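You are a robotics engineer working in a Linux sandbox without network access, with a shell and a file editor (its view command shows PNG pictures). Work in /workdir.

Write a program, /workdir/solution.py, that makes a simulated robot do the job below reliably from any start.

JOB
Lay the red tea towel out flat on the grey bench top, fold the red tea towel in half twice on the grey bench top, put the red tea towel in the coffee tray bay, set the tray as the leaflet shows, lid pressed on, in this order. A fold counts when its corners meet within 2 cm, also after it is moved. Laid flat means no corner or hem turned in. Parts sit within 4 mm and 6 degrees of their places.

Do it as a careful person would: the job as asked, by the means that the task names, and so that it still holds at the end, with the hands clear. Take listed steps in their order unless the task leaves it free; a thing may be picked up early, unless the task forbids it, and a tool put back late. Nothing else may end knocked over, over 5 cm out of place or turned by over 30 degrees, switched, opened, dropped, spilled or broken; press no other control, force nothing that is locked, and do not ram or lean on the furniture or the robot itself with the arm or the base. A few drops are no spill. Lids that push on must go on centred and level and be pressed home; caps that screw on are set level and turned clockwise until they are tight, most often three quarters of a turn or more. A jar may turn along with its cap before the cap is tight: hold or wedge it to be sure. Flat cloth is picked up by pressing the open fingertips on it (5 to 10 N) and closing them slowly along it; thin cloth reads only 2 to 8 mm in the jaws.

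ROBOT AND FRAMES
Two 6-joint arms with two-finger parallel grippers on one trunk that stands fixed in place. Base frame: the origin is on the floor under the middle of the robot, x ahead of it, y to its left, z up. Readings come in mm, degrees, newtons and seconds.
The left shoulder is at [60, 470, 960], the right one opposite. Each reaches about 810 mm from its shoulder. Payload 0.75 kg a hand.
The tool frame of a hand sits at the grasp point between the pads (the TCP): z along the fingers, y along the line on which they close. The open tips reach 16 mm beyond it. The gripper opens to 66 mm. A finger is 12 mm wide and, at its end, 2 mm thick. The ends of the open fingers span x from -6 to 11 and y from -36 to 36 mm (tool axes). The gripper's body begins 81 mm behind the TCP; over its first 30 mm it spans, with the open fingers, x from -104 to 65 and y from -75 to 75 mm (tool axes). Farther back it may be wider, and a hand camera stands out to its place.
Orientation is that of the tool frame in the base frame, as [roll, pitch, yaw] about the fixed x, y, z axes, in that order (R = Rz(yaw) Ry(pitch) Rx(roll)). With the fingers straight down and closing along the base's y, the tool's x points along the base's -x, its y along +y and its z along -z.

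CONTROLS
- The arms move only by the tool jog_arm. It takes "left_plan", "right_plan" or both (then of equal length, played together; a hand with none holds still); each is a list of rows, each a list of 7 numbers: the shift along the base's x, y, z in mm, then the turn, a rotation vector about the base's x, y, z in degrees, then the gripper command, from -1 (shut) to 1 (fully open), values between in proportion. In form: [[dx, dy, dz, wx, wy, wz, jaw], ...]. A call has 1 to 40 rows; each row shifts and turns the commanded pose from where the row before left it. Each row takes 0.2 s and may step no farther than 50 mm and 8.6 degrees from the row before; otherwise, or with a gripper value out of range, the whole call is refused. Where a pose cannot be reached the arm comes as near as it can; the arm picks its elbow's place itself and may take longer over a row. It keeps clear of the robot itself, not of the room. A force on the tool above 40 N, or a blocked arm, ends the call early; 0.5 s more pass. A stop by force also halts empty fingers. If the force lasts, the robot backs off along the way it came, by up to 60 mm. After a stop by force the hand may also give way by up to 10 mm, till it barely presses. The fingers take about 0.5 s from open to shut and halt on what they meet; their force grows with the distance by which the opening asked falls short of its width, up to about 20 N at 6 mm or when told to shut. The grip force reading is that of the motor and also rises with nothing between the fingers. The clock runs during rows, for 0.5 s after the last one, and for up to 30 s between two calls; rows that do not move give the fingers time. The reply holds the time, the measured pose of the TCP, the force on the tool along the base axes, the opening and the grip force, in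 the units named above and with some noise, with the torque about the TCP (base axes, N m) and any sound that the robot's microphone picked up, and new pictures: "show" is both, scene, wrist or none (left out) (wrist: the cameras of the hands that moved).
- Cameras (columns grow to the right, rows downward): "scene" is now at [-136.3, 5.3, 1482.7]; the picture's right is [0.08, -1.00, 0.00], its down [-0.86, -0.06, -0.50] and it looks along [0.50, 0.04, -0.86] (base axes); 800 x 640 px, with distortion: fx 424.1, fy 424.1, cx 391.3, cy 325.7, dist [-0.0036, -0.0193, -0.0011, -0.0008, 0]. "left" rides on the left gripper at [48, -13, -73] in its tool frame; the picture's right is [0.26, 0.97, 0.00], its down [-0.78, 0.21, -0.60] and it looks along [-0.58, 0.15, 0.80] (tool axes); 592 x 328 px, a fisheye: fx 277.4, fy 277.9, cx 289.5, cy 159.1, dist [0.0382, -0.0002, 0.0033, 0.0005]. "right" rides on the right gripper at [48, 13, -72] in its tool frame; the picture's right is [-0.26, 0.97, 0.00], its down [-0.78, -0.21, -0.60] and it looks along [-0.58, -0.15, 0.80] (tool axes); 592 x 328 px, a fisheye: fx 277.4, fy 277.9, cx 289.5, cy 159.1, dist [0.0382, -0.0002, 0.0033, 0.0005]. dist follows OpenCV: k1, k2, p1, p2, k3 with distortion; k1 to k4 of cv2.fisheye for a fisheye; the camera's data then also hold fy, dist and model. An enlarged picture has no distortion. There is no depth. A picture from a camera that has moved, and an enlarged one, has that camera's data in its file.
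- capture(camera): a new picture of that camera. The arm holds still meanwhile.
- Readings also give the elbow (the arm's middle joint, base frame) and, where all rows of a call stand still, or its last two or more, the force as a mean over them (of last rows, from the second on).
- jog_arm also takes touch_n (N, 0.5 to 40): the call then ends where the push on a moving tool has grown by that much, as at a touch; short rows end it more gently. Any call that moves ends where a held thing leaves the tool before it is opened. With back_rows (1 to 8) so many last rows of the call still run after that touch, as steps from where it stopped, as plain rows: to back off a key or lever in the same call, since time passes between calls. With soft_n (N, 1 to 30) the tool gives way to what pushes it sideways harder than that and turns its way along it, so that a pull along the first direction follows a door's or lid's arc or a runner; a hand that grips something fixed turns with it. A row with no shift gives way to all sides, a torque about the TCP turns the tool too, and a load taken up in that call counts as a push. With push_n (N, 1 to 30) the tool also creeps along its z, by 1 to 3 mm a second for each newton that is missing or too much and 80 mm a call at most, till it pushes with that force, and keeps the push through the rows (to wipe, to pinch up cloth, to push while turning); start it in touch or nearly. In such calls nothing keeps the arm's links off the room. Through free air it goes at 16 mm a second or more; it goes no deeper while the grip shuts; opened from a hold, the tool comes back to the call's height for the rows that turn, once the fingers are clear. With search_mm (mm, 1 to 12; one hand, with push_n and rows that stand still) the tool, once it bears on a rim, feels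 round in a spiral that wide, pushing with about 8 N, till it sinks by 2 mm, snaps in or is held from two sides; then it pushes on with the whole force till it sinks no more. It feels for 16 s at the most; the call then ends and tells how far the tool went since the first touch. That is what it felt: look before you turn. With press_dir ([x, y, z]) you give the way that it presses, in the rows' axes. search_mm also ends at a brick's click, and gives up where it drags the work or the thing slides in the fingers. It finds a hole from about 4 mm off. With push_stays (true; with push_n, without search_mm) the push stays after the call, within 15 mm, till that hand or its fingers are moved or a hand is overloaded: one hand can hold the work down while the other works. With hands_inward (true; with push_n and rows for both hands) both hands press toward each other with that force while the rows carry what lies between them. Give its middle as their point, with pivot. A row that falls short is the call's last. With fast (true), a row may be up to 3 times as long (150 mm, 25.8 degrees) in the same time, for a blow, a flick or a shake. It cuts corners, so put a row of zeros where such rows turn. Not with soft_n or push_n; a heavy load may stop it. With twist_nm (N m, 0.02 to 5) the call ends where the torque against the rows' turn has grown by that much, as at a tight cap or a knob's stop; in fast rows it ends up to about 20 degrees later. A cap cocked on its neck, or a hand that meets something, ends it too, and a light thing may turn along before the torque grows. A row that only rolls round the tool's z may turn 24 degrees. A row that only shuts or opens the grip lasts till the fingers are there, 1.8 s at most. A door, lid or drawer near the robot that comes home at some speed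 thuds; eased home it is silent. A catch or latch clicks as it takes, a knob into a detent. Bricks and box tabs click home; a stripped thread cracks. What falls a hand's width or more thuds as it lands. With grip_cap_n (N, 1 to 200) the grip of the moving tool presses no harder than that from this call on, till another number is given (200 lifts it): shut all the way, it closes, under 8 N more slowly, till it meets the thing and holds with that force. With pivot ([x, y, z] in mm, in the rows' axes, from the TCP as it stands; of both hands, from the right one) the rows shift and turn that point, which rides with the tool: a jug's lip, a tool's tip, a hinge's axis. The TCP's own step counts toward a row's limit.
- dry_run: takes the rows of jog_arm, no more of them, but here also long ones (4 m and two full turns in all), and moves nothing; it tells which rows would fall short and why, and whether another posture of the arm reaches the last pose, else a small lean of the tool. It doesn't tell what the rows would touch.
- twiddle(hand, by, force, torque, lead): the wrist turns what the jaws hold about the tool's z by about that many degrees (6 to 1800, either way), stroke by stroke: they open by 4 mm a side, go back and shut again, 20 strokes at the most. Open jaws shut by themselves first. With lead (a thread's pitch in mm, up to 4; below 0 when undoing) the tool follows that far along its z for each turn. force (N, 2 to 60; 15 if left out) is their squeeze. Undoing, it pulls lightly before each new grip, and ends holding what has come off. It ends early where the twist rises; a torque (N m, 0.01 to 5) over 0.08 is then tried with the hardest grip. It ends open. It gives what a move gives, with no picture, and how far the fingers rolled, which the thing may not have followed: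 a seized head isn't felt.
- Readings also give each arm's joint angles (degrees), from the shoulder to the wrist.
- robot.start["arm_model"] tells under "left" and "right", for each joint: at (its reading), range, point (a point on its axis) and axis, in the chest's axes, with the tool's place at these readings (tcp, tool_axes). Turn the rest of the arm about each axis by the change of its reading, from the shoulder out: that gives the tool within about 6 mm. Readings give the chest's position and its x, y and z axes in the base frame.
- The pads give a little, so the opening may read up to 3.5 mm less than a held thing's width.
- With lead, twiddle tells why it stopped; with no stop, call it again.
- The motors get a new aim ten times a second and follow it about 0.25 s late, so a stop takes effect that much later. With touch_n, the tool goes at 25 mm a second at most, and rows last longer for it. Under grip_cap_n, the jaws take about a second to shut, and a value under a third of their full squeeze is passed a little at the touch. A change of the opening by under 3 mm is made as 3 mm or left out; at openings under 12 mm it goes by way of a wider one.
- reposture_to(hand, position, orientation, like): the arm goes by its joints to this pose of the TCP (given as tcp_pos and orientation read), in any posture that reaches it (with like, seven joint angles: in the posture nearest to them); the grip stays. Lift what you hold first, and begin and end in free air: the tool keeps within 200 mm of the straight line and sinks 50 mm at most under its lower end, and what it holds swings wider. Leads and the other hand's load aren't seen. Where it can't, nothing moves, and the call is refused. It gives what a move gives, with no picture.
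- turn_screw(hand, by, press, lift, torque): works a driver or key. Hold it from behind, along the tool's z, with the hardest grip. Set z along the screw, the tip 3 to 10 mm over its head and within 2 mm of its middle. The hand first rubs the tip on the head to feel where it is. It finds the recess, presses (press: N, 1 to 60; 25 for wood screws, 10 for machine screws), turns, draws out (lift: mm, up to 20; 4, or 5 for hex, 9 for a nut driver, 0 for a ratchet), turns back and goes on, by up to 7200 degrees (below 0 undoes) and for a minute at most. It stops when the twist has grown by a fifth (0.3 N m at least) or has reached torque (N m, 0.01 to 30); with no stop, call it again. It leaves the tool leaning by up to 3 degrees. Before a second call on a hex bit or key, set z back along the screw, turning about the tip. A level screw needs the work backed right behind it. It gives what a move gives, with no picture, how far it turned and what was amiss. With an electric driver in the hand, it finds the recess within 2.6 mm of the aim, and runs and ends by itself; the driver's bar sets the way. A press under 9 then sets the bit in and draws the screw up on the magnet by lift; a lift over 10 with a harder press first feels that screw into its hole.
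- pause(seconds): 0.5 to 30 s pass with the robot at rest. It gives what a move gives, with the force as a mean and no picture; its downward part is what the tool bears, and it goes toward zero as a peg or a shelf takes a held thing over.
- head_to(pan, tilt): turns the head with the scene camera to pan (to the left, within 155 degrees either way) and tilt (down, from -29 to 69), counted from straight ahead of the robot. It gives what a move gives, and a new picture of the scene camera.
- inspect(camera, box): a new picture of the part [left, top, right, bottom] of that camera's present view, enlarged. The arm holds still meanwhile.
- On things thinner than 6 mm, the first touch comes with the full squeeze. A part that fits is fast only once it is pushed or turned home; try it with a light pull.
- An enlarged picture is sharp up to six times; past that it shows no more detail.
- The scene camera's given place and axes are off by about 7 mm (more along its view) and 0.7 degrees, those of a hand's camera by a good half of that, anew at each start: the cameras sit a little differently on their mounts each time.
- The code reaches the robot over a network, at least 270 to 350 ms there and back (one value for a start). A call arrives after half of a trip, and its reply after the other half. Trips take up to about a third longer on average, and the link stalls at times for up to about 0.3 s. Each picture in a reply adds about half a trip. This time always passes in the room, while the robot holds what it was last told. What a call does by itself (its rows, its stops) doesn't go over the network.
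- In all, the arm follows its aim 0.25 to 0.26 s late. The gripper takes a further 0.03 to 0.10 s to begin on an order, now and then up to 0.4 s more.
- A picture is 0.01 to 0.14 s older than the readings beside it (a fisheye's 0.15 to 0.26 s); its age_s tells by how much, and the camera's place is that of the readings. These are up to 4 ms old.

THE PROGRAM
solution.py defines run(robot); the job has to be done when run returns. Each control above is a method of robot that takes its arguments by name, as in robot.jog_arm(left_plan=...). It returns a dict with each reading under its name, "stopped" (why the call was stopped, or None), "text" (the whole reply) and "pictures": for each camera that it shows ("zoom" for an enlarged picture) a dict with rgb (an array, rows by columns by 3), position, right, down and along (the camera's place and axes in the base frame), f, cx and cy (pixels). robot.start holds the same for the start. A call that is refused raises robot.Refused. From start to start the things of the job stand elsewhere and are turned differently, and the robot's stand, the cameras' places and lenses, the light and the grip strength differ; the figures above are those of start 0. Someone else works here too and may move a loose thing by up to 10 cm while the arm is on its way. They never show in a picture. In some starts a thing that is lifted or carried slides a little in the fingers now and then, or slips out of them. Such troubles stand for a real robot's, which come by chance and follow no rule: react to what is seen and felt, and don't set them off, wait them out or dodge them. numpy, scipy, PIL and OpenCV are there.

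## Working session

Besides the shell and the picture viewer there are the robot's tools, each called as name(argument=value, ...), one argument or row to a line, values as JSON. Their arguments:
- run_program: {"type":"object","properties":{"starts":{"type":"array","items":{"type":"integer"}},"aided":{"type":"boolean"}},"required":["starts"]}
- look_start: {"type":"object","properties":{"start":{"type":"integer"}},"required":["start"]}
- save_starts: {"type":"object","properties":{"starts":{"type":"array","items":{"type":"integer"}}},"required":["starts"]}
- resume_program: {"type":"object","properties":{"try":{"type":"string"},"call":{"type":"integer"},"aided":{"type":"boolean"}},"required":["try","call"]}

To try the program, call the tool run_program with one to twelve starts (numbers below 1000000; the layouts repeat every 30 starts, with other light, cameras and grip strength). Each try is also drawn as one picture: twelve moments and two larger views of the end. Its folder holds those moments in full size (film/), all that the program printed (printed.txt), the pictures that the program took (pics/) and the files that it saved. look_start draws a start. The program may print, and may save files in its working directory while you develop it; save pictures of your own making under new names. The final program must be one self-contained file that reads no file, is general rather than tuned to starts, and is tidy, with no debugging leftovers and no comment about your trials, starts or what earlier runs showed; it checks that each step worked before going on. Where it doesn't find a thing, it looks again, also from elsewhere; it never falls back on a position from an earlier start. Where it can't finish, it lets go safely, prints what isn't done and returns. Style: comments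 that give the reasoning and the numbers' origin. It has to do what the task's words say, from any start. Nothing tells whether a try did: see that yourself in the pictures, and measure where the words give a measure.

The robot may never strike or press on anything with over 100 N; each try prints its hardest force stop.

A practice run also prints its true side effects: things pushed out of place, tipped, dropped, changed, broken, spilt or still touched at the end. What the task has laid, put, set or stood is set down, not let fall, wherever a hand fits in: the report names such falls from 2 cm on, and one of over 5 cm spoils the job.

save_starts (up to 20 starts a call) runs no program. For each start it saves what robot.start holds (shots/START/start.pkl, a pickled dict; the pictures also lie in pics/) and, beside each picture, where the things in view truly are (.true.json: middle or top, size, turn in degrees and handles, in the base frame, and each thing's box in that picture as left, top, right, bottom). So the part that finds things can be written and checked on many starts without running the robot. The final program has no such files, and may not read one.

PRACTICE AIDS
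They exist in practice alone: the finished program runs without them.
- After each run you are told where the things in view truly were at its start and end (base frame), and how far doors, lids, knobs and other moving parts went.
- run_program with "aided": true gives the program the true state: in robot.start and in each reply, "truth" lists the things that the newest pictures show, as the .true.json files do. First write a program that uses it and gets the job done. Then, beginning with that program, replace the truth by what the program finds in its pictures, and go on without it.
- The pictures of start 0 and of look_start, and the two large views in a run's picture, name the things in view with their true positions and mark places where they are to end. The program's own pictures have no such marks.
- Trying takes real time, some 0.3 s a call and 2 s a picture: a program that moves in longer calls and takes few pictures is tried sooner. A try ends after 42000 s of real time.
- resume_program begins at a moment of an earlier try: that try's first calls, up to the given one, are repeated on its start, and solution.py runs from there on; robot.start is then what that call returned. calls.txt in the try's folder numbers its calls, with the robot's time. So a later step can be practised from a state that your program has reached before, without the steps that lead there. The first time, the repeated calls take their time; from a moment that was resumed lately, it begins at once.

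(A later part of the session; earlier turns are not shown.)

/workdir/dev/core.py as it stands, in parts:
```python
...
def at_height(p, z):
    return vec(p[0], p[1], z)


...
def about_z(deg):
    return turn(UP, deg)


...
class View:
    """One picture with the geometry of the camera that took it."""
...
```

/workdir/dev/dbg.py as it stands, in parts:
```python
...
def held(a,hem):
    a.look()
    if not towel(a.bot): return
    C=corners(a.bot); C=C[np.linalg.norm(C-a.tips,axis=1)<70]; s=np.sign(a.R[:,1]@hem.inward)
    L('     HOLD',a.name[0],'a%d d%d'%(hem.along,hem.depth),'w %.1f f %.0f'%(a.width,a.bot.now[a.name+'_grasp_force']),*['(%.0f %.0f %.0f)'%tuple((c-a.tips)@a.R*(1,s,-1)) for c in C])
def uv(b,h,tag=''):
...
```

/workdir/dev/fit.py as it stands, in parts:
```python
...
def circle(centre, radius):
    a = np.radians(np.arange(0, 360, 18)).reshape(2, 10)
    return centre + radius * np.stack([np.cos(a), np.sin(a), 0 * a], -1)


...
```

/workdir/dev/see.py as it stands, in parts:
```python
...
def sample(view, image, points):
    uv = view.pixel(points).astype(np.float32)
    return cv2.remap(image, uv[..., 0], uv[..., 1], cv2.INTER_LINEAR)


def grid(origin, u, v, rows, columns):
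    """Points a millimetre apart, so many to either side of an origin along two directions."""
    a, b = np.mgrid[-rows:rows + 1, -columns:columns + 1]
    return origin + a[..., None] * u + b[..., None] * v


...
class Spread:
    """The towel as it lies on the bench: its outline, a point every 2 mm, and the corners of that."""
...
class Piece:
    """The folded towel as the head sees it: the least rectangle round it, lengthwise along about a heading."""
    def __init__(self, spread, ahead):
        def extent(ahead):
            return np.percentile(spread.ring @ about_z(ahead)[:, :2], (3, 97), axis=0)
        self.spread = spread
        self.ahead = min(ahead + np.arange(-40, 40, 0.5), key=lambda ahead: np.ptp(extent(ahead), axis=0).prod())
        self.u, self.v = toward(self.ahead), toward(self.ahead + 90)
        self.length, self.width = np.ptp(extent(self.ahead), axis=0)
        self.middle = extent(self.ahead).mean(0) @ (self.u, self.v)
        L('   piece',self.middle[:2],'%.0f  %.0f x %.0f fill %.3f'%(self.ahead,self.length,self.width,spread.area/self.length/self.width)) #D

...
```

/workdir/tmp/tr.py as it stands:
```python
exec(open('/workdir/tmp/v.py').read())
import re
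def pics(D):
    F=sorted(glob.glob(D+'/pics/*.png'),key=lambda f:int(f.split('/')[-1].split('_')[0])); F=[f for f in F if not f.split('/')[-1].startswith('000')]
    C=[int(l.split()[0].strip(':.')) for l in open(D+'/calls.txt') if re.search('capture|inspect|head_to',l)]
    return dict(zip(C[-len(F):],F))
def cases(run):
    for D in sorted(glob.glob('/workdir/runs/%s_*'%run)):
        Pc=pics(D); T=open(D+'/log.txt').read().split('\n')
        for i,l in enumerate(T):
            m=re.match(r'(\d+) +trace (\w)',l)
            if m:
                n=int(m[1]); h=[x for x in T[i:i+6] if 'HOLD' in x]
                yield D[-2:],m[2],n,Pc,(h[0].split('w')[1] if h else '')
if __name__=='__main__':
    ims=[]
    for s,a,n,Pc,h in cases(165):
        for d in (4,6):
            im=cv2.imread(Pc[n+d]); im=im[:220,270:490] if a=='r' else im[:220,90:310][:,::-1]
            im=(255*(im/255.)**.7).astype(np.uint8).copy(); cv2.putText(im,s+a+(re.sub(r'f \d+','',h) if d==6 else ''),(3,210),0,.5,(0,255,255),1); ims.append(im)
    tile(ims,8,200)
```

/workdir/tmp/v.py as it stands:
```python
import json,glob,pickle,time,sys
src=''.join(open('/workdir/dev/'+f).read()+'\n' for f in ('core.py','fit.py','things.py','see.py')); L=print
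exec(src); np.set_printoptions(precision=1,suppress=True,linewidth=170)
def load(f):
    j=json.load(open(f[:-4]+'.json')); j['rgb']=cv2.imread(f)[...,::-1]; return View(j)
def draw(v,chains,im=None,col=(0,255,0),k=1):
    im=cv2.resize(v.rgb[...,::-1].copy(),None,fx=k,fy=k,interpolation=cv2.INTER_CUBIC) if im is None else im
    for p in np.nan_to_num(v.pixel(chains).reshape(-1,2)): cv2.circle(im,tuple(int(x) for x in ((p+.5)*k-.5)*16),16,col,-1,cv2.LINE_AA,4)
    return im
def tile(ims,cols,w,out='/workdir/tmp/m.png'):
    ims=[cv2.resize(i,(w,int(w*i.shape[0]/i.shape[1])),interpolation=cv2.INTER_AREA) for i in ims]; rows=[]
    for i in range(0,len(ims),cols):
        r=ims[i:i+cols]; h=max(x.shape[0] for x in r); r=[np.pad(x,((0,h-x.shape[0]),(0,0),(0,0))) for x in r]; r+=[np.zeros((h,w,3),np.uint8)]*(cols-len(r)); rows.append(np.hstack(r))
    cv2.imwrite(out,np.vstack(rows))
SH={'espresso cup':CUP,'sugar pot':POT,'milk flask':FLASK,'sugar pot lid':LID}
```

```bash
cd /workdir; for s in 28 26; do echo "## $s"; awk '/FOLD2/{f=1} f' runs/166_start$s/log.txt | grep -v "torque grew" | sed -E 's/ +/ /g' | cut -c1-160 | head -30; done; grep -l "could not be pinched" runs/166*/log.txt; cat tmp/lc.py; ls runs/166_start28/pics | tail -40 | tr '\n' ' '
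```

```text
## 28
301 FOLD2 t=578 UV (-1 8 3) (2 -6 3) (-8 -9 3) (0 0 1) top 21 MAX 18
302 CHECK 10 0 n9 true 11 17 (18)
 piece [460.6 194.1] -46 202 x 162 fill 0.967
312 SHOVED UV (-1 8 3) (3 -6 4) (-8 -9 3) (0 0 1) top 21 MAX 18
 sight 0.38 [ 3. 18.5 0.5] [ 3.2 -1.2 -2.6]
 l shift [-15.1 -10.2] [5.8 5.5] level -2.4 z 770
 HOLD l a12 d29 w 0.0 f 21
 l shift [-5.1 -4.8] [6.4 2. ] level -9.0 z 768
 HOLD l a12 d31 w 0.0 f 19
 l shift [-6.4 -2. ] [6.5 4.8] level -3.2 z 770
 HOLD l a12 d33 w 0.0 f 19
 l shift [-6.5 -4.8] [7.2 5.5] level 0.1 z 771
 HOLD l a12 d35 w 0.0 f 18
 l shift [-7.9 -6.2] [6.5 6.2] level 0.9 z 771
 HOLD l a12 d37 w 0.0 f 21
375 UNDONE the cloth could not be pinched
## 26
532 FOLD2 t=1044 UV (0 0 1) (-18 -12 6) (-10 -5 4) (-2 -4 3) top 21 MAX 22
533 CHECK 0 0 n13 true 18 12 (22)
 piece [491.9 43.1] -61 202 x 159 fill 0.953
543 SHOVED UV (0 0 1) (-17 -12 6) (-10 -6 4) (-3 -3 3) top 20 MAX 22
 sight 0.38 [ 1.5 -3.6 1.3] [-3.3 0. 3.6]
 l shift [-2.4 4.4] [ 0.1 -2.2] level 2.2 z 744
 HOLD l a12 d29 w 3.4 f 21
560 HELD 3
561 UV (0 0 1) (-23 -9 6) (-10 -3 4) (-2 -3 3) top 52 MAX 25
564 in UV (5 -6 41) (-15 1 43) (0 0 40) (1 -5 45) top 63 MAX 21
 piece [447.4 441.7] -11 194 x 141 fill 0.877
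570 BAY UV (5 -5 42) (-16 -3 43) (0 0 40) (2 -5 45) top 46 MAX 21
570 BAYED t=1147 517,363,42 497,369,43 513,369,40 514,364,45 top 46 open 0.23 GAP 4.0 7.0 21.0 bay [-119. -101.] [99. 61.]
571 CHECK 28 18 n12 true 21 5 (21)
runs/166_start28/log.txt
runs/166_start41/log.txt
# lc.py cols RUNsS:call,call ... the picture taken by that call number (or the last one before it)
exec(open('/workdir/tmp/v.py').read())
import re
ims=[]; cols=int(sys.argv[1]); w=min(1500//cols,600)
for a in sys.argv[2:]:
    d,ps=a.split(':'); D=glob.glob('/workdir/runs/'+(d.replace('s','_start') if 's' in d else d+'_*'))[0]
    F=sorted(glob.glob(D+'/pics/*.png'),key=lambda f:int(f.split('/')[-1].split('_')[0])); F=[f for f in F if not f.split('/')[-1].startswith('000')]
    C=[int(l.split()[0].strip(':.')) for l in open(D+'/calls.txt') if re.search('capture|inspect|head_to',l)]
    C=C[-len(F):]
    for p in ps.split(','):
        k=max(i for i,c in enumerate(C) if c<=int(p)); f=F[k]; im=cv2.imread(f)
        if im.shape[1]==592: im=im[:,90:500]
        im=cv2.resize(im,(w,int(w*.8)),interpolation=cv2.INTER_AREA)
        im=(255*(im/255.)**.8).astype(np.uint8); cv2.putText(im,'%s c%d %s'%(d,C[k],f.split('/')[-1][:-4]),(3,14),0,.45,(0,255,255),1); ims.append(im)
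tile(ims,cols,w)
357_left.json 357_left.png 358_left.json 358_left.png 363_left.json 363_left.png 368_left.json 368_left.png 370_left.json 370_left.png 371_left.json 371_left.png 376_left.json 376_left.png 380_left.json 380_left.png 382_left.json 382_left.png 383_left.json 383_left.png 389_left.json 389_left.png 393_left.json 393_left.png 395_left.json 395_left.png 396_left.json 396_left.png 401_left.json 401_left.png 405_left.json 405_left.png 408_left.json 408_left.png 409_left.json 409_left.png 414_left.json 414_left.png 419_left.json 419_left.png 
```

```bash
cd /workdir; for s in 41; do echo "## $s"; grep -B14 "could not be pinched" runs/166_start$s/log.txt | grep -v "torque grew" | sed -E 's/ +/ /g' | cut -c1-160 | head -30; done; grep "tray\|site" runs/166_start28/log.txt runs/166_start26/log.txt; python3 tmp/lc.py 3 166s28:312,317,324 166s26:543,564,570
```

```text
## 41
 137 right hand out of reach, approached as far as the arm can: row 1 (row 1: joint 2 at its end (1 is at the shoulder); short by 4.0 mm and 0.0 
 r shift [1.9 2.3] [0. 0.] level -6.7 z 746
 138 right hand out of reach, approached as far as the arm can: row 7 (row 7: joint 2 at its end (1 is at the shoulder); short by 0.0 mm and 0.0 
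 HOLD r a22 d30 w 0.0 f 25 (9 -12 -29)
 144 right hand out of reach, approached as far as the arm can: row 3 (row 3: joint 2 at its end (1 is at the shoulder); short by 9.0 mm and 1.0 
 146 right hand out of reach, approached as far as the arm can: row 3 (row 3: joint 2 at its end (1 is at the shoulder); short by 0.0 mm and 0.0 
 147 right hand out of reach, approached as far as the arm can: row 5 (row 5: joint 2 at its end (1 is at the shoulder); short by 10.0 mm and 1.0
 149 right hand out of reach, approached as far as the arm can: row 2 (row 2: joint 2 at its end (1 is at the shoulder); short by 7.0 mm and 0.0 
 150 right hand out of reach, approached as far as the arm can: row 2 (row 2: joint 2 at its end (1 is at the shoulder); short by 5.0 mm and 0.0 
 151 right hand out of reach, approached as far as the arm can: row 1 (row 1: joint 2 at its end (1 is at the shoulder); short by 4.0 mm and 1.0 
 152 right hand out of reach, approached as far as the arm can: row 3 (row 3: joint 2 at its end (1 is at the shoulder); short by 6.0 mm and 0.0 
 r shift [-4.5 3.9] [-0.8 0.7] level -7.2 z 744
 153 right hand out of reach, approached as far as the arm can: row 8 (row 8: joint 2 at its end (1 is at the shoulder); short by 0.0 mm and 0.0 
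 HOLD r a22 d32 w 0.0 f 24 (2 -10 -15)
155 UNDONE the cloth could not be pinched
--
 l shift [ -2.3 -16.2] [0.8 2.7] level 2.6 z 743
 HOLD l a12 d29 w 0.0 f 23 (18 2 -26)
 l shift [0.8 2.7] [ 4.1 -1.1] level 2.4 z 743
 HOLD l a12 d31 w 0.0 f 24 (24 -1 -23)
 l shift [ 2.7 -0.8] [ 1.4 -0.4] level 2.6 z 742
 HOLD l a12 d33 w 0.0 f 24 (20 0 -13)
 l shift [-5.9 2.4] [-1.2 -1.9] level 2.5 z 743
 HOLD l a12 d35 w 0.0 f 24 (27 4 -26)
 l shift [0.4 9.4] [ 6.9 -4.1] level 2.2 z 743
 HOLD l a12 d37 w 0.0 f 24 (22 -4 -13)
459 UNDONE the cloth could not be pinched
runs/166_start28/log.txt:site [409.3 -43.6   0.9] [ 634.8 -117.8   -0.8] 0.44 edge 231 aside 545 near 297 middle 28
runs/166_start28/log.txt:55   tray w 6.2 [409.3 495.6   0. ]
runs/166_start28/log.txt:   tray seen [390.6 515.3  -3.3] 0.80
runs/166_start26/log.txt:site [ 442.6 -155.7   -0.2] [ 663.7 -236.6   -1.1] 0.46 edge 223 aside 545 near 297 middle -22
runs/166_start26/log.txt:54   tray w 6.2 [442.6 374.3   0. ]
runs/166_start26/log.txt:   tray seen [458.7 375.5   2.8] 0.80
```

View /workdir/tmp/m.png

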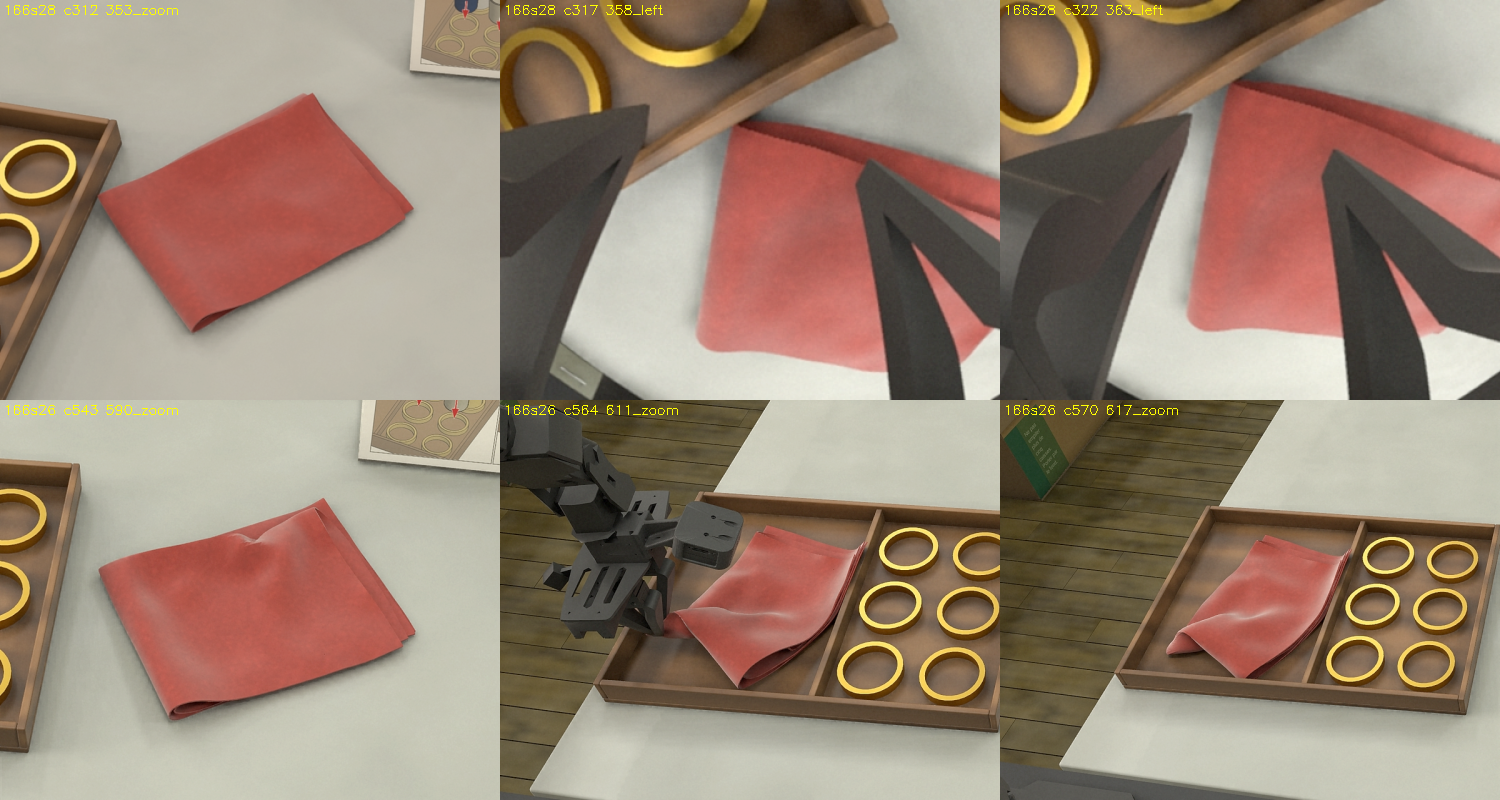

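```bash
cd /workdir; for d in runs/166_* runs/165_* runs/163_*; do grep -q "FOLD2" $d/log.txt && { echo "## $d"; awk '/SLEWED/{f=1} f{print} /FOLD2/{f=0}' $d/log.txt | grep -E "SLEWED|HOLD|UV|aim|lean" | sed -E 's/ +/ /g; s/SLEWED.*top/SLEWED top/' | cut -c1-110; }; done | head -120
```

```text
## runs/166_start26
481 SLEWED top 9 open 0.53 GAP 2.0 4.0
 HOLD l a14 d27 w 2.0 f 22
 HOLD r a17 d19 w 2.6 f 21 (-5 1 25) (-2 3 26)
 aim [3.1 2.7] [-4.5 2.2]
 lean [-20.1 -19.8] [-1.2 31. ]
 aim [-6.3 1.3] [0.4 1.3]
 aim [-0.5 0.9] [0.9 0.5]
 aim [-1.3 0.4] [ 2.7 -3.1]
 lean [-20.2 -20. ] [-2.4 31. ]
525 UV (0 0 1) (-47 -3 42) (-45 2 43) (-1 -3 2) top 50 MAX 63
532 FOLD2 t=1044 UV (0 0 1) (-18 -12 6) (-10 -5 4) (-2 -4 3) top 21 MAX 22
## runs/166_start27
553 SLEWED top 15 open 0.52 GAP 5.0 17.0
 HOLD l a14 d27 w 2.8 f 9
 HOLD r a17 d19 w 1.8 f 22 (2 -3 23) (18 7 -6)
 aim [ 1.1 -11.3] [ 8.4 -4.5]
 lean [-20.3 -19.8] [15.4 27.8]
 aim [-2.8 0.1] [-2.9 -1.3]
 aim [-1.4 0. ] [-1.4 0. ]
 aim [-1.4 0. ] [-0. -1.4]
 lean [-20.3 -19.4] [14.8 27.2]
597 UV (27 -50 45) (69 -52 4) (70 -53 6) (0 0 3) top 45 MAX 88
604 FOLD2 t=1124 UV (69 -49 9) (69 -51 4) (70 -51 6) (0 0 3) top 39 MAX 87
## runs/166_start28
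251 SLEWED top 17 open 0.52 GAP 10.0 12.0
 HOLD l a14 d27 w 1.9 f 26
 HOLD r a17 d19 w 2.8 f 5 (5 -1 26) (-3 -5 29)
 aim [-13.6 2.7] [0.6 2.2]
 lean [-20. -19.] [20.8 22.9]
 aim [ 2.2 -2. ] [-2.8 -0.2]
 aim [ 3.6 -0.5] [-1.4 -0.1]
 aim [ 0.1 -1.4] [11. -5.7]
 lean [-20.2 -19.5] [20. 23.1]
294 UV (-3 7 9) (-58 -2 49) (-59 -11 45) (0 0 1) top 49 MAX 75
301 FOLD2 t=578 UV (-1 8 3) (2 -6 3) (-8 -9 3) (0 0 1) top 21 MAX 18
## runs/166_start41
324 SLEWED top 19 open 0.53 GAP 17.0 20.0
 HOLD l a14 d27 w 1.6 f 31
 HOLD r a17 d19 w 1.6 f 31 (-8 -31 -40) (-8 3 40)
 aim [5.2 1.4] [-1.2 1.6]
 lean [-20.1 -19.6] [ 9.5 30.8]
 aim [-1.4 0.2] [1. 2.]
 aim [-0.8 -0.6] [0.8 0.6]
 aim [0. 0.] [-0.6 0.8]
 lean [-20.2 -20. ] [ 8.9 30.9]
368 UV (10 30 3) (-177 159 28) (-51 -6 57) (0 0 1) top 57 MAX 240
375 FOLD2 t=724 UV (12 29 3) (-161 172 30) (-10 -3 2) (0 0 1) top 40 MAX 237
## runs/163_start35
308 SLEWED top 12 open 0.52 GAP 6.0 13.0
 HOLD l d27 w 2.5 f 5
 HOLD r d21 w 2.4 f 29 (14 -3 26) (16 -2 26)
 aim [8.1 7.4] [8. 6.]
 lean [-20. -19.6] [10.5 26.5]
 aim [0. 0.] [-1.4 0.1]
 lean [-20.4 -19.7] [12.5 25.9]
352 UV (0 0 1) (-67 18 82) (-64 21 84) (-8 2 12) top 84 MAX 107
 aim [0. 0.] [-2. 3.6]
 lean [-20.2 -19.5] [ 9.9 26.4]
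357 UV (0 0 1) (-52 13 53) (-47 16 55) (-8 2 12) top 55 MAX 74
364 FOLD2 UV (0 0 1) (3 10 11) (6 4 12) (-5 -1 12) top 28 MAX 14
## runs/163_start36
224 SLEWED top 19 open 0.53 GAP 12.0 44.0
 HOLD l d27 w 2.5 f 5
 HOLD r d21 w 2.5 f 30 (-1 4 36) (-10 1 26)
 aim [-7. 11.7] [-14.6 7.7]
 lean [-20.2 -19.7] [15.8 23.2]
 aim [0. 0.] [-0.8 2.1]
 lean [-20.2 -19.7] [15.5 24.2]
268 UV (-86 -15 86) (-34 -25 11) (0 0 1) (-85 -20 73) top 86 MAX 122
 aim [ 0.1 -1.4] [-9. 9.4]
 lean [-20.3 -19.8] [14.7 24.6]
273 UV (-57 -1 57) (-33 -24 11) (0 0 1) (-56 -6 44) top 57 MAX 80
280 FOLD2 UV (3 -2 5) (-35 -23 11) (0 0 1) (-17 -12 6) top 43 MAX 44
## runs/163_start37
373 SLEWED top 16 open 0.52 GAP 12.0 17.0
 HOLD l d27 w 0.0 f 26
 HOLD l d31 w 3.1 f 8
 HOLD r d21 w 2.4 f 33 (2 4 29) (11 2 32)
 aim [-4.1 0.9] [-17.6 5.4]
 lean [-20.3 -19.5] [ 4.1 30.2]
 aim [0. 0.] [ 0.5 -0.8]
 lean [-20.1 -19.7] [ 0.8 30.2]
430 UV (-73 1 81) (0 0 1) (-13 -12 1) (-75 7 88) top 88 MAX 115
 aim [-2.1 3.4] [-1.3 3.9]
 lean [-20.1 -19.6] [ 1.1 30. ]
435 UV (-46 7 50) (0 0 1) (-12 -13 1) (-49 12 57) top 57 MAX 75
442 FOLD2 UV (-1 3 5) (0 0 1) (-13 -13 1) (-4 1 6) top 36 MAX 20
## runs/163_start49
314 SLEWED top 14 open 0.51 GAP 7.0 19.0
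 HOLD l d27 w 2.5 f 20
 HOLD r d21 w 2.4 f 20 (10 3 28) (21 8 30)
 aim [-6.3 0.9] [-21.6 1. ]
 lean [-20.3 -19.7] [17. 30.4]
 aim [ 0.5 -0.9] [ 4.6 -1.9]
 lean [-20.1 -19.9] [11.1 30.8]
358 UV (0 0 1) (-85 14 83) (-82 25 93) (-18 7 12) top 93 MAX 126
 aim [-0.9 -0.5] [-0.2 2.2]
 lean [-20.1 -19.3] [11.5 30.1]
363 UV (0 0 1) (-56 12 51) (-53 22 61) (-17 7 12) top 61 MAX 83
370 FOLD2 UV (0 0 1) (-15 25 6) (7 17 3) (-17 9 12) top 24 MAX 29
## runs/163_start50
306 SLEWED top 24 open 0.46 GAP 33.0 74.0
 HOLD l d27 w 3.5 f 9 (-41 -20 -4)
 HOLD r d21 w 1.6 f 32 (41 7 -1) (11 1 40)
 aim [14. 8.4] [-3.8 -4.7]
 lean [-20.2 -19.9] [12.5 28.1]
 aim [-0.1 -1.4] [ 2.8 -0.2]
 lean [-20.1 -19.6] [ 9.5 28.3]
351 UV (0 0 5) (-54 32 29) (-81 -22 92) (1 -33 9) top 92 MAX 121
 aim [0.7 0.7] [2.3 3.4]
 lean [-20.3 -19.7] [ 9.6 27.7]
356 UV (0 0 5) (-43 30 7) (-51 -24 60) (3 -33 8) top 60 MAX 79
363 FOLD2 UV (42 -36 4) (0 0 3) (39 -56 9) (43 -69 5) top 55 MAX 81
## runs/163_start51
273 SLEWED top 31 open 0.45 GAP 42.0 52.0
 HOLD l d27 w 2.2 f 11
 HOLD r d21 w 2.2 f 33 (-24 -33 -41) (24 -1 2)
 aim [16.4 32.8] [18.6 30.7]
 lean [-19.9 -19.1] [ 5.2 27. ]
```

```bash
cd /workdir; grep -n "HELD 2" runs/166_*/log.txt; python3 tmp/lc.py 4 166s26:503,510,524,525 166s28:272,279,293,294
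```

```text
runs/166_start26/log.txt:85:505 HELD 2
runs/166_start27/log.txt:96:577 HELD 2
runs/166_start28/log.txt:56:274 HELD 2
runs/166_start41/log.txt:95:348 HELD 2
```

View /workdir/tmp/m.png

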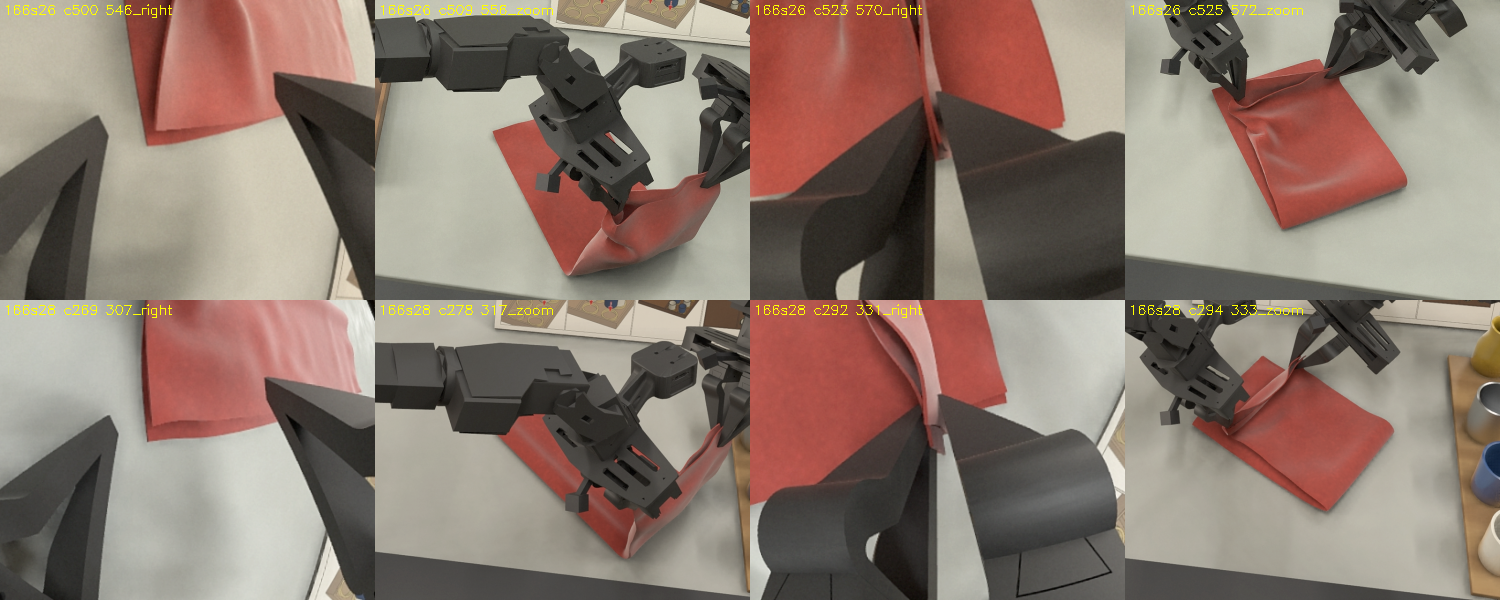

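```bash
cd /workdir; cat tmp/sh.py; for d in runs/166_* runs/165_*; do awk -v d=${d##*/} '/NEAR HEM/{f=1} f&&/BITE/{b=b" |"$2" "$3" "$4" "$5" "$6} f&&/SHEET/{print d, $0, b; f=0; b=""}' $d/log.txt; done | cut -c1-190
```

```text
__name__='x'; exec(open('/workdir/tmp/tr.py').read())
ims=[]
for a in sys.argv[1:]:
    d,n=a.split(':'); Pc=pics('/workdir/runs/'+d.replace('s','_start'))
    for c in [c for c in Pc if c<=int(n) and 'zoom' in Pc[c]][-3:]:
        im=cv2.imread(Pc[c]); cv2.putText(im,d+' %d'%c,(3,40),0,1.5,(0,255,255),3); ims.append(im)
tile(ims,6,266)
166_start25 200 SHEET t=391 312,208,1 309,-183,4 534,-189,2 538,203,11 top 13 open 0.87  |l 25 -1 5 21 |r 19 -11 24 18
166_start26 374 SHEET t=731 580,171,1 582,-217,1 286,-216,1 287,178,1 top 6 open 0.98  |l 12 -10 7 14 |r 10 -7 13 12
166_start27 420 SHEET t=791 584,-173,1 582,216,9 288,221,1 290,-169,1 top 9 open 1.00  |l 16 -7 8 16 |r 18 1 31 14
166_start31 335 SHEET t=669 589,185,11 589,-196,11 299,-209,1 299,184,1 top 11 open 0.98  |l 4 -0 2 2 |r 11 -5 14 11
166_start40 294 SHEET t=532 355,234,6 306,-157,1 601,-176,3 587,181,1 top 37 open 0.85  |l 76 4 -17 -1 |r 28 -5 20 28
165_start35 229 SHEET t=461 281,189,5 299,-201,1 592,-190,6 576,198,1 top 7 open 0.99  |l 15 -3 18 17 |r 31 -5 13 29
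165_start43 239 SHEET t=492 586,-170,1 590,201,2 294,217,1 294,-178,1 top 19 open 0.98  |l 19 -6 -1 18 |r 33 -18 -9 29
165_start53 229 SHEET t=457 297,188,2 328,-201,1 552,-177,3 519,206,6 top 11 open 0.88  |l 19 -9 49 5 |r 34 -14 -2 30
165_start53 312 SHEET t=629 579,207,1 601,-177,2 305,-196,1 288,198,1 top 9 open 0.99  |l 10 -3 20 12 |r 33 3 -26 17
165_start55 272 SHEET t=485 589,220,5 605,-172,1 307,-186,1 292,207,2 top 5 open 1.00  |l 6 -5 28 4 |r 18 -10 12 19
```

```bash
cd /workdir; sed -i 's/tile(ims,6,266)/tile(ims,int(os.environ.get("C",6)),1596\/\/int(os.environ.get("C",6)))/; 1i import os' tmp/sh.py; C=3 python3 tmp/sh.py 166s25:200 166s26:374 165s53:229 166s27:420
```

```text
(no output)
```

View /workdir/tmp/m.png

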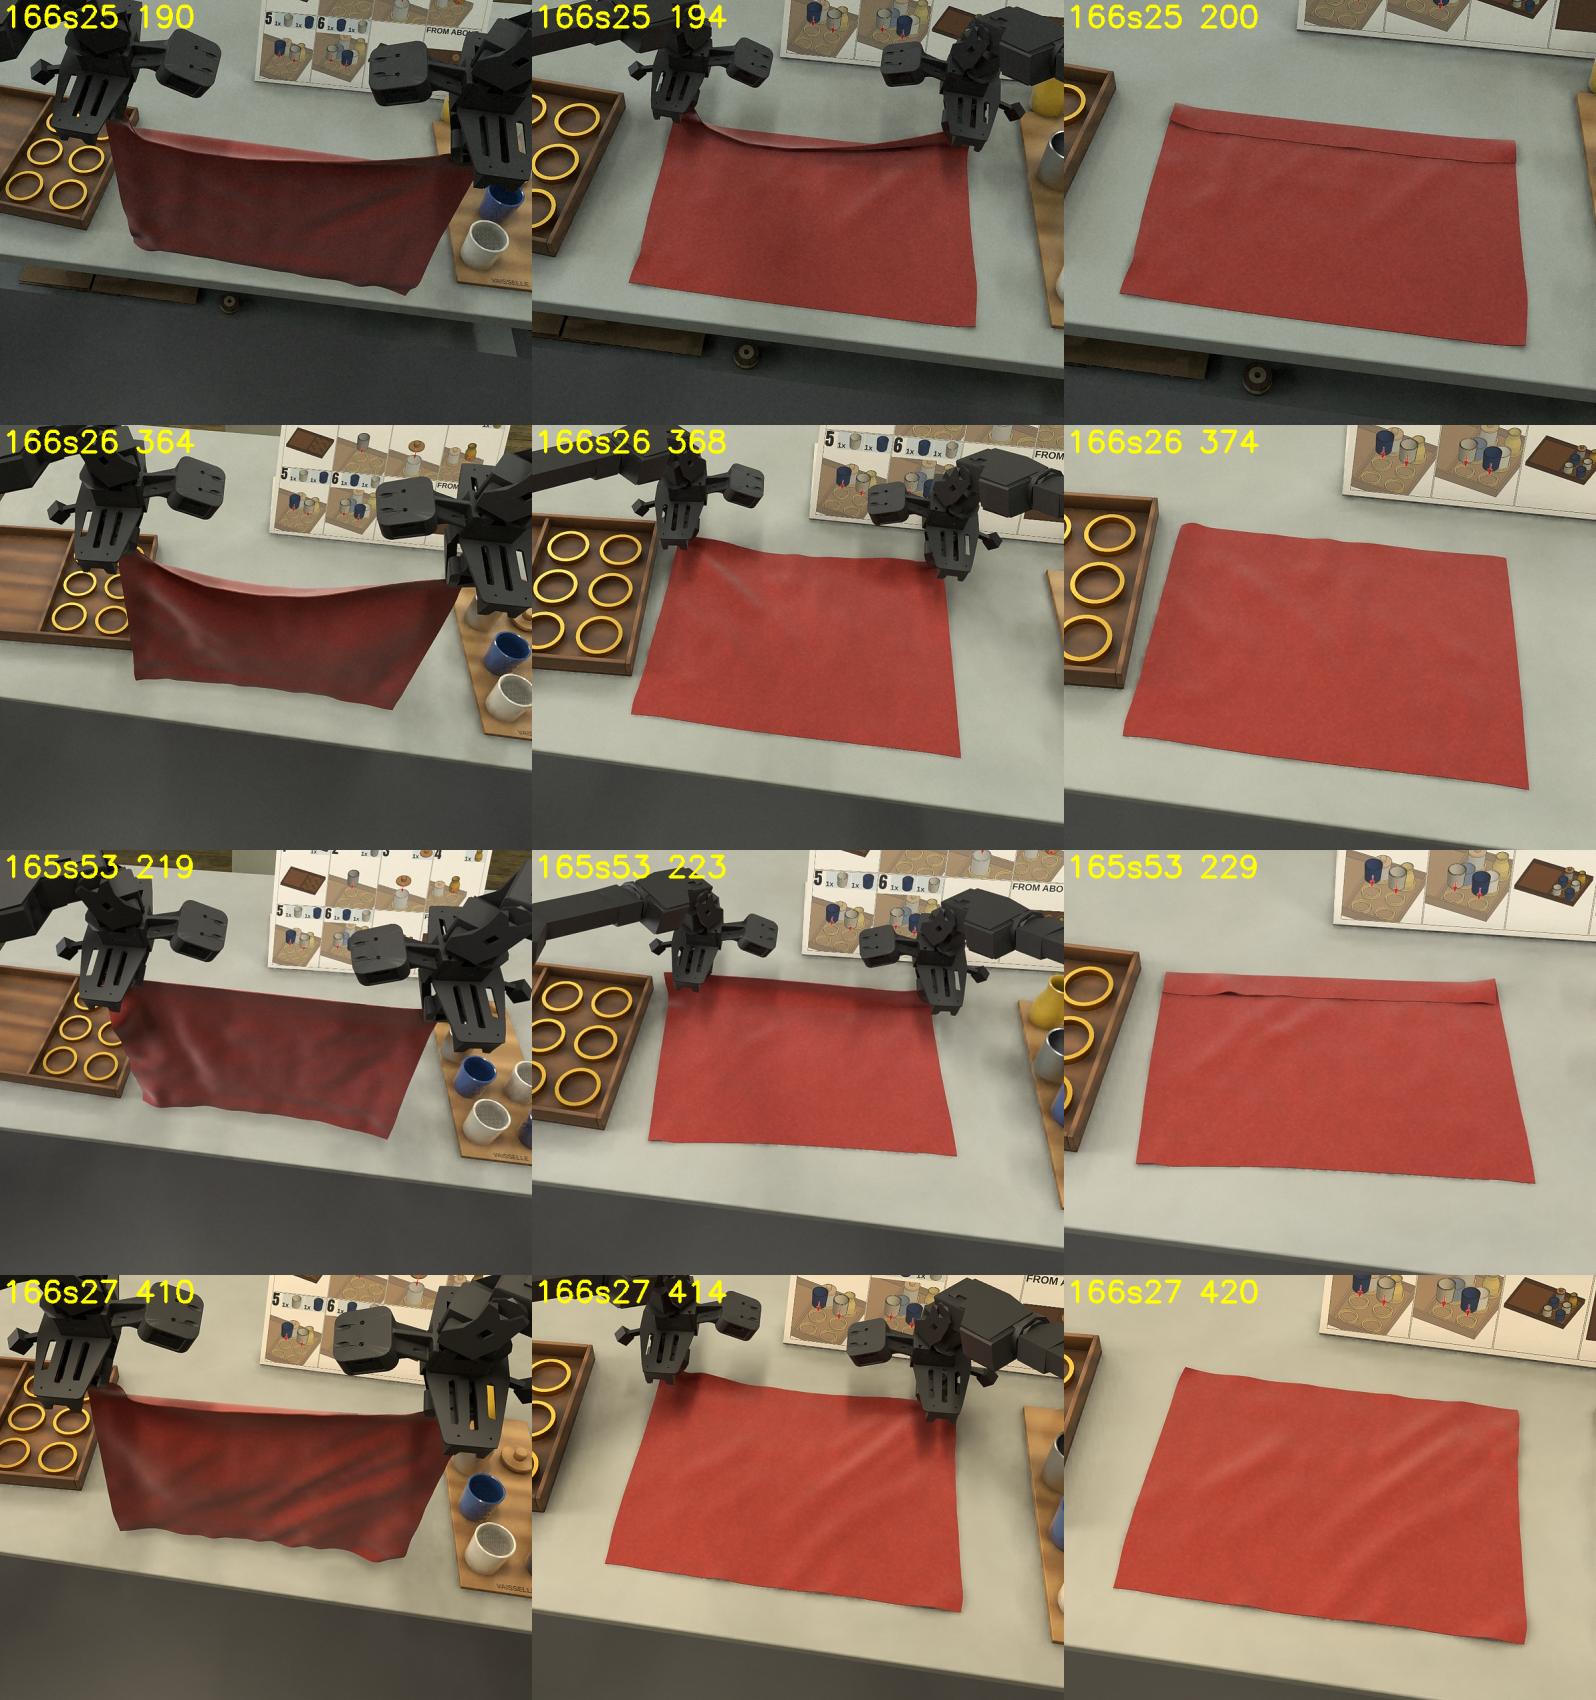

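```bash
cd /workdir; sed -n '/^def trace/,/^class Pair/p' dev/cloth_165.py; grep -hE "trace|HOLD . a2[3-9]|HOLD . a3|FOLD1|UNDONE a corner|left the" runs/165_*/log.txt | sed -E 's/ +/ /g; s/FOLD1.*top/FOLD1 top/' | cut -c1-70 | paste -sd'|' | fold -w 3000 | head -5; for s in 26 27 28 30 31 41; do grep -E " \| [lr] s|low|FOLD1" runs/166_start$s/log.txt | sed -E 's/ +/ /g; s/T \[.*//; s/ t=.*top/ top/' | paste -sd' '; done
```

```text
def trace(bot, arm, hem, R, holder):
    """Take a corner by its faces: a finger goes under the hem where the other hand holds it up, and runs along it."""
    def at(along, depth, z, aside=0):
        Q = leaning(leaning(R, hem.leg, aside), hem.inward, 45)
        return at_height(hem.corner + along * hem.leg + depth * hem.inward, z) - lower_finger(Q), Q

    def finger():
        return arm.p + lower_finger(arm.R)

    def feel(along, depth, z, aside=0):
        arm.go(*at(along, depth, z, aside), width=SCOOP_WIDTH, step=12)
        arm.rows(still(arm, 8), **pressing(3))
        return finger()[2]
    arm.move(*travel(arm, *at(-5, -20, BENCH + 55)), width=FULL_WIDTH, step=45)
    arm.calibrate()
    f=hem.align(arm.look(), 45)
    floor = feel(8, -18, BENCH + 18)
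    g=hem.align(arm.look(), 25, lambda p: floor)
    entry = (holder.tips - hem.corner) @ hem.leg - 48
    arm.move(at(15, -20, floor + 25), at(entry - 45, -22, floor + 25, 28), step=25)
    far_floor = feel(entry - 45, -22, floor + 15, 28)
    off = hem_offset(arm.look(), at_height(hem.corner + (entry - 60) * hem.leg, far_floor), hem.inward)
    arm.move(at(entry - 40, off - 22, far_floor + 12, 28), at(entry, off - 22, far_floor + 4, 28), step=8); arm.look()
    arm.go(*at(entry, off + 28, far_floor + 2, 28), step=6, **pressing(2)); arm.look()
    L(_n[0],'   trace',arm.name[0],f[:2],g[:2],'floor %.0f %.0f %.0f entry %.0f off %.0f'%(floor,far_floor,finger()[2],entry,off))
    arm.move(at(entry - 12, off + 30, far_floor + 7, 28), at((entry + 35) / 2, off / 2 + 30, (floor + far_floor) / 2 + 8), step=7); arm.look()
    arm.move(at(30, hem.depth + 3, floor + 6), step=7)
    moved = copy.deepcopy(hem).align(arm.look(), 30, lambda p: floor + 4)
    hem.corner = hem.corner + moved @ hem.leg * hem.leg
    arm.go(*at(hem.along, hem.depth + 3, floor + 5), step=5); arm.look(); L('   moved %.0f %.0f'%(moved@hem.leg,moved@hem.inward))
    widths, lower = np.append(np.linspace(SCOOP_WIDTH, 12, 6), [0, 0, 0]), unit(finger() - arm.tips)
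    arm.rows([[*(less / 2 * lower), 0, 0, 0, jaw_for(width)] for less, width in zip(-np.diff(widths), widths[1:])])


class Pair:
183 trace r [-31.1 -4.3] [-10. 2.2] floor 742 742 743 entry 118 off 7|207 trace l [-12.1 -4.7] [-3. 2.1] floor 744 745 745 entry 307 off 5|269 trace r [ -8. -13.] [-14. 2.] floor 743 742 742 entry 132 off 7|279 UNDONE the towel left the fingers|106 UNDONE the towel left the fingers|210 trace r [-12. 19.] [-8. 4.] floor 745 746 748 entry 89 off -8|234 trace l [-20.1 21.9] [ 1. -1.] floor 744 744 743 entry 329 off 10|273 FOLD1 top 18 open 0.51 GAP 5.0 13.0|180 trace r [-3.1 14. ] [-25. 4.9] floor 749 750 751 entry 123 off -13|204 trace l [-15. 7.9] [-4. -9.] floor 745 740 736 entry 308 off 35|243 FOLD1 top 19 open 0.51 GAP 25.0 38.0|193 trace r [-0.3 22. ] [-4. 2.9] floor 748 748 752 entry 96 off -7|217 trace l [-28.2 12.6] [0. 0.] floor 742 744 745 entry 324 off 13|174 trace r [-1.1 31. ] [-3. -3.] floor 746 745 747 entry 79 off -16|198 trace l [-5. -0.] [1. 1.] floor 744 743 742 entry 312 off 16|233 FOLD1 top 16 open 0.50 GAP 4.0 8.0|213 trace r [-6.9 11.1] [-21. 0.2] floor 741 739 743 entry 64 off -1|223 UNDONE the towel left the fingers|183 trace r [-2.3 24. ] [-4. -2.1] floor 745 747 748 entry 110 off -10|207 trace l [ 1.1 -7. ] [-3. 3.] floor 745 742 742 entry 305 off 12|266 trace r [14.9 7.1] [-5. -4.] floor 745 747 751 entry 124 off -10|290 trace l [-11.2 22.9] [1. 3.] floor 743 741 742 entry 335 off 15|226 trace r [-14.4 21.4] [-2.9 3.1] floor 744 742 744 entry 72 off -11|250 trace l [-25.9 4.7] [-6.8 8.2] floor 742 741 744 entry 315 off 30|312 trace r [-13.1 19.9] [-25. 4.9] floor 745 743 742 entry 80 off -20|336 trace l [ 4. -2.] [-25. 6.9] floor 746 741 745 entry 314 off 9|367 FOLD1 top 20 open 0.44 GAP 45.0 77.0|151 trace r [-16. -8.]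 [ 2. -0.] floor 743 743 748 entry 137 off 0|175 trace l [ -5. -24.] [-24. -7.] floor 746 747 747 entry 277 off 24|220 FOLD1 top 21 open 0.52 GAP 48.0 89.0|254 trace r [-17.1 -12.9] [-8. -3.] floor 744 743 743 entry 117 off 4|278 trace l [ -4.1 -19. ] [-17. -1.9] floor 744 744 745 entry 289 off |313 FOLD1 top 19 open 0.50 GAP 17.0 38.0
451 | l s62 z62 B162 | r s62 z60 B167  453 | l s56 z62 B156 | r s55 z60 B164  455 | l s50 z62 B144 | r s49 z59 B148  463 low top 53 open 0.51 GAP 45.0 59.0 469 FOLD1 top 9 open 0.50 GAP 3.0 4.0
519 | l s63 z60 B151 | r s63 z63 B172  521 | r s60 z60 B172  523 | r s54 z59 B171  525 | r s47 z59 B167  527 | r s41 z59 B152  535 low top 51 open 0.50 GAP 43.0 52.0 541 FOLD1 top 16 open 0.52 GAP 5.0 17.0
219 | l s62 z60 B166 | r s61 z63 B167  221 | l s55 z59 B166 | r s55 z63 B167  223 | l s49 z59 B161 | r s49 z63 B167  225 | l s43 z59 B151 | r s43 z63 B156  233 low top 44 open 0.52 GAP 45.0 51.0 239 FOLD1 top 17 open 0.52 GAP 9.0 12.0
382 | l s62 z61 B142 | r s62 z63 B148  390 low top 51 open 0.45 GAP 51.0 53.0 396 FOLD1 top 19 open 0.45 GAP 49.0 53.0
418 | l s61 z63 B149 | r s62 z62 B149  426 low top 52 open 0.46 GAP 40.0 46.0 432 FOLD1 top 19 open 0.53 GAP 16.0 43.0
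296 | l s63 z61 B161 | r s61 z64 B146  298 | l s56 z61 B150  306 low top 53 open 0.47 GAP 43.0 50.0 312 FOLD1 top 19 open 0.52 GAP 17.0 20.0
```

```bash
cd /workdir; cat tmp/sn4.py | head -30; cat tmp/v.py; ls runs/*/snap*packet*.pkl runs/166*/check*.pkl; grep -h "CHECK" runs/166*/log.txt
```

```text
import sys; pat=sys.argv.pop(); exec(open('/workdir/tmp/sn3.py').read())
def innermost(v,light,c,edge,inward):
    found=[]
    for slant in np.linspace(-.4,.4,21):
        way=unit(edge+slant*inward)
        S=sample(v,light,grid(c+14*edge+22*way+35*inward,way/2,inward/2,44,80))
        G=ndimage.gaussian_filter(S,(4,1.1),order=(0,1))-ndimage.gaussian_filter(S,(4,2.5),order=(0,1))
        found.append(abs(np.median(G,0)))
    found=np.array(found); s=found.max(0)/np.median(found[:,60:])
    return s
for n,v,C,c,a,b in frames(pat):
    light=np.log(v.rgb[...,0].astype(np.float32)+10); o=''
    S=[innermost(v,light,c,*x) for x in((b,a),(a,b))]
    for s in S:
        k=np.flatnonzero((s>5)&(s==ndimage.maximum_filter1d(s,9))&(s>.25*ndimage.maximum_filter1d(s,21)))
        o+=' |'+''.join(' %d:%d'%(i/2-5,s[i]) for i in k[-3:])
    print(n[2:7],n[11:14],'%2d %2d'%(np.ptp(C@a),np.ptp(C@b)),o)
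import json,glob,pickle,time,sys
src=''.join(open('/workdir/dev/'+f).read()+'\n' for f in ('core.py','fit.py','things.py','see.py')); L=print
exec(src); np.set_printoptions(precision=1,suppress=True,linewidth=170)
def load(f):
    j=json.load(open(f[:-4]+'.json')); j['rgb']=cv2.imread(f)[...,::-1]; return View(j)
def draw(v,chains,im=None,col=(0,255,0),k=1):
    im=cv2.resize(v.rgb[...,::-1].copy(),None,fx=k,fy=k,interpolation=cv2.INTER_CUBIC) if im is None else im
    for p in np.nan_to_num(v.pixel(chains).reshape(-1,2)): cv2.circle(im,tuple(int(x) for x in ((p+.5)*k-.5)*16),16,col,-1,cv2.LINE_AA,4)
    return im
def tile(ims,cols,w,out='/workdir/tmp/m.png'):
    ims=[cv2.resize(i,(w,int(w*i.shape[0]/i.shape[1])),interpolation=cv2.INTER_AREA) for i in ims]; rows=[]
    for i in range(0,len(ims),cols):
        r=ims[i:i+cols]; h=max(x.shape[0] for x in r); r=[np.pad(x,((0,h-x.shape[0]),(0,0),(0,0))) for x in r]; r+=[np.zeros((h,w,3),np.uint8)]*(cols-len(r)); rows.append(np.hstack(r))
    cv2.imwrite(out,np.vstack(rows))
SH={'espresso cup':CUP,'sugar pot':POT,'milk flask':FLASK,'sugar pot lid':LID}
runs/163_start35/snap006_packet.pkl
runs/163_start36/snap006_packet.pkl
runs/163_start37/snap006_packet.pkl
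runs/163_start49/snap006_packet.pkl
runs/163_start50/snap006_packet.pkl
runs/163_start51/snap006_packet.pkl
runs/163_start51/snap014_packet.pkl
runs/163_start53/snap006_packet.pkl
runs/163_start54/snap006_packet.pkl
runs/163_start55/snap006_packet.pkl
runs/163_start56/snap006_packet.pkl
runs/163_start57/snap006_packet.pkl
runs/166_start26/check470.pkl
runs/166_start26/check471.pkl
runs/166_start26/check533.pkl
runs/166_start26/check571.pkl
runs/166_start27/check542.pkl
runs/166_start27/check543.pkl
runs/166_start27/check605.pkl
runs/166_start28/check240.pkl
runs/166_start28/check241.pkl
runs/166_start28/check302.pkl
runs/166_start30/check397.pkl
runs/166_start30/check398.pkl
runs/166_start31/check433.pkl
runs/166_start31/check434.pkl
runs/166_start41/check313.pkl
runs/166_start41/check314.pkl
runs/166_start41/check376.pkl
470    CHECK 2 2 n4 true 3 3 (4)
471    CHECK 1 0 n3 true 1 2 (3)
533    CHECK 0 0 n13 true 18 12 (22)
571    CHECK 28 18 n12 true 21 5 (21)
542    CHECK 1 4 n3 true 2 4 (5)
543    CHECK 4 4 n7 true 8 2 (17)
605    CHECK 0 7 n7 true 70 51 (87)
240    CHECK 2 2 n3 true 5 6 (9)
241    CHECK 0 8 n3 true 2 11 (12)
302    CHECK 10 0 n9 true 11 17 (18)
397    CHECK 2 48 n4 true 1 49 (49)
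398    CHECK 2 53 n7 true 7 52 (53)
433    CHECK 25 0 n23 true 20 38 (43)
434    CHECK 0 2 n5 true 16 3 (16)
313    CHECK 0 0 n3 true 1 17 (17)
314    CHECK 1 4 n4 true 5 19 (20)
376    CHECK 14 3 n15 true 173 174 (237)
```

```bash
cd /workdir; cat > tmp/b2.py <<'E'
exec(open('/workdir/tmp/v.py').read()); L=lambda *a:None
ims=[]
for f in sorted(glob.glob('runs/163*/snap*packet.pkl'))+['runs/166_start26/check533.pkl','runs/166_start28/check302.pkl']:
    d=pickle.load(open(f,'rb')); v=View.__new__(View); v.__dict__.update(d[0]); C=d[1]
    if np.linalg.norm(C[:,None]-C,axis=2).max()>50: continue
    s=Spread(v); p=Piece(s,38); o=C[np.argmin(C[:,2])]; R=(s.ring-o)@about_z(p.ahead); Cl=(C-o)@about_z(p.ahead)
    B=[-R[abs(R[:,1]-k)<5,0].min() for k in (15,40,75,110,130)]; E=[R[abs(R[:,1]-k)<5,0].max() for k in (15,40,75,110,130)]
    print(f[5:16],'%.0f x %.0f'%(p.length,p.width),'B',np.round(B),'E',np.round(E),*['(%.0f %.0f %.0f)'%(c[0],c[1],z-740) for c,z in zip(Cl,C[:,2])])
    im=np.ascontiguousarray(sample(v,v.rgb,grid(at_height(o,743)-90*p.u+70*p.v,-p.u/2,-p.v/2,280,220))[...,::-1]); cv2.putText(im,f[5:16],(3,20),0,.7,(0,255,255),2)
    for c in Cl: cv2.circle(im,(int(220-2*(c[1]-70)),int(280-2*(c[0]+90))),3,(255,255,0),-1)
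    ims.append(im)
tile(ims,5,320)
E
python3 tmp/b2.py
```

```text
163_start35 200 x 154 B [200. 199. 186. 158. 142.] E [-1. -3.  0.  1.  1.] (0 0 1) (3 10 11) (6 4 12) (-5 -1 12)Traceback (most recent call last):
  File "/workdir/tmp/b2.py", line 7, in <module>
    B=[-R[abs(R[:,1]-k)<5,0].min() for k in (15,40,75,110,130)]; E=[R[abs(R[:,1]-k)<5,0].max() for k in (15,40,75,110,130)]
        ~~~~~~~~~~~~~~~~~~~~~~~~^^
    return umr_minimum(a, axis, None, out, keepdims, initial, where)
ValueError: zero-size array to reduction operation minimum which has no identity
```

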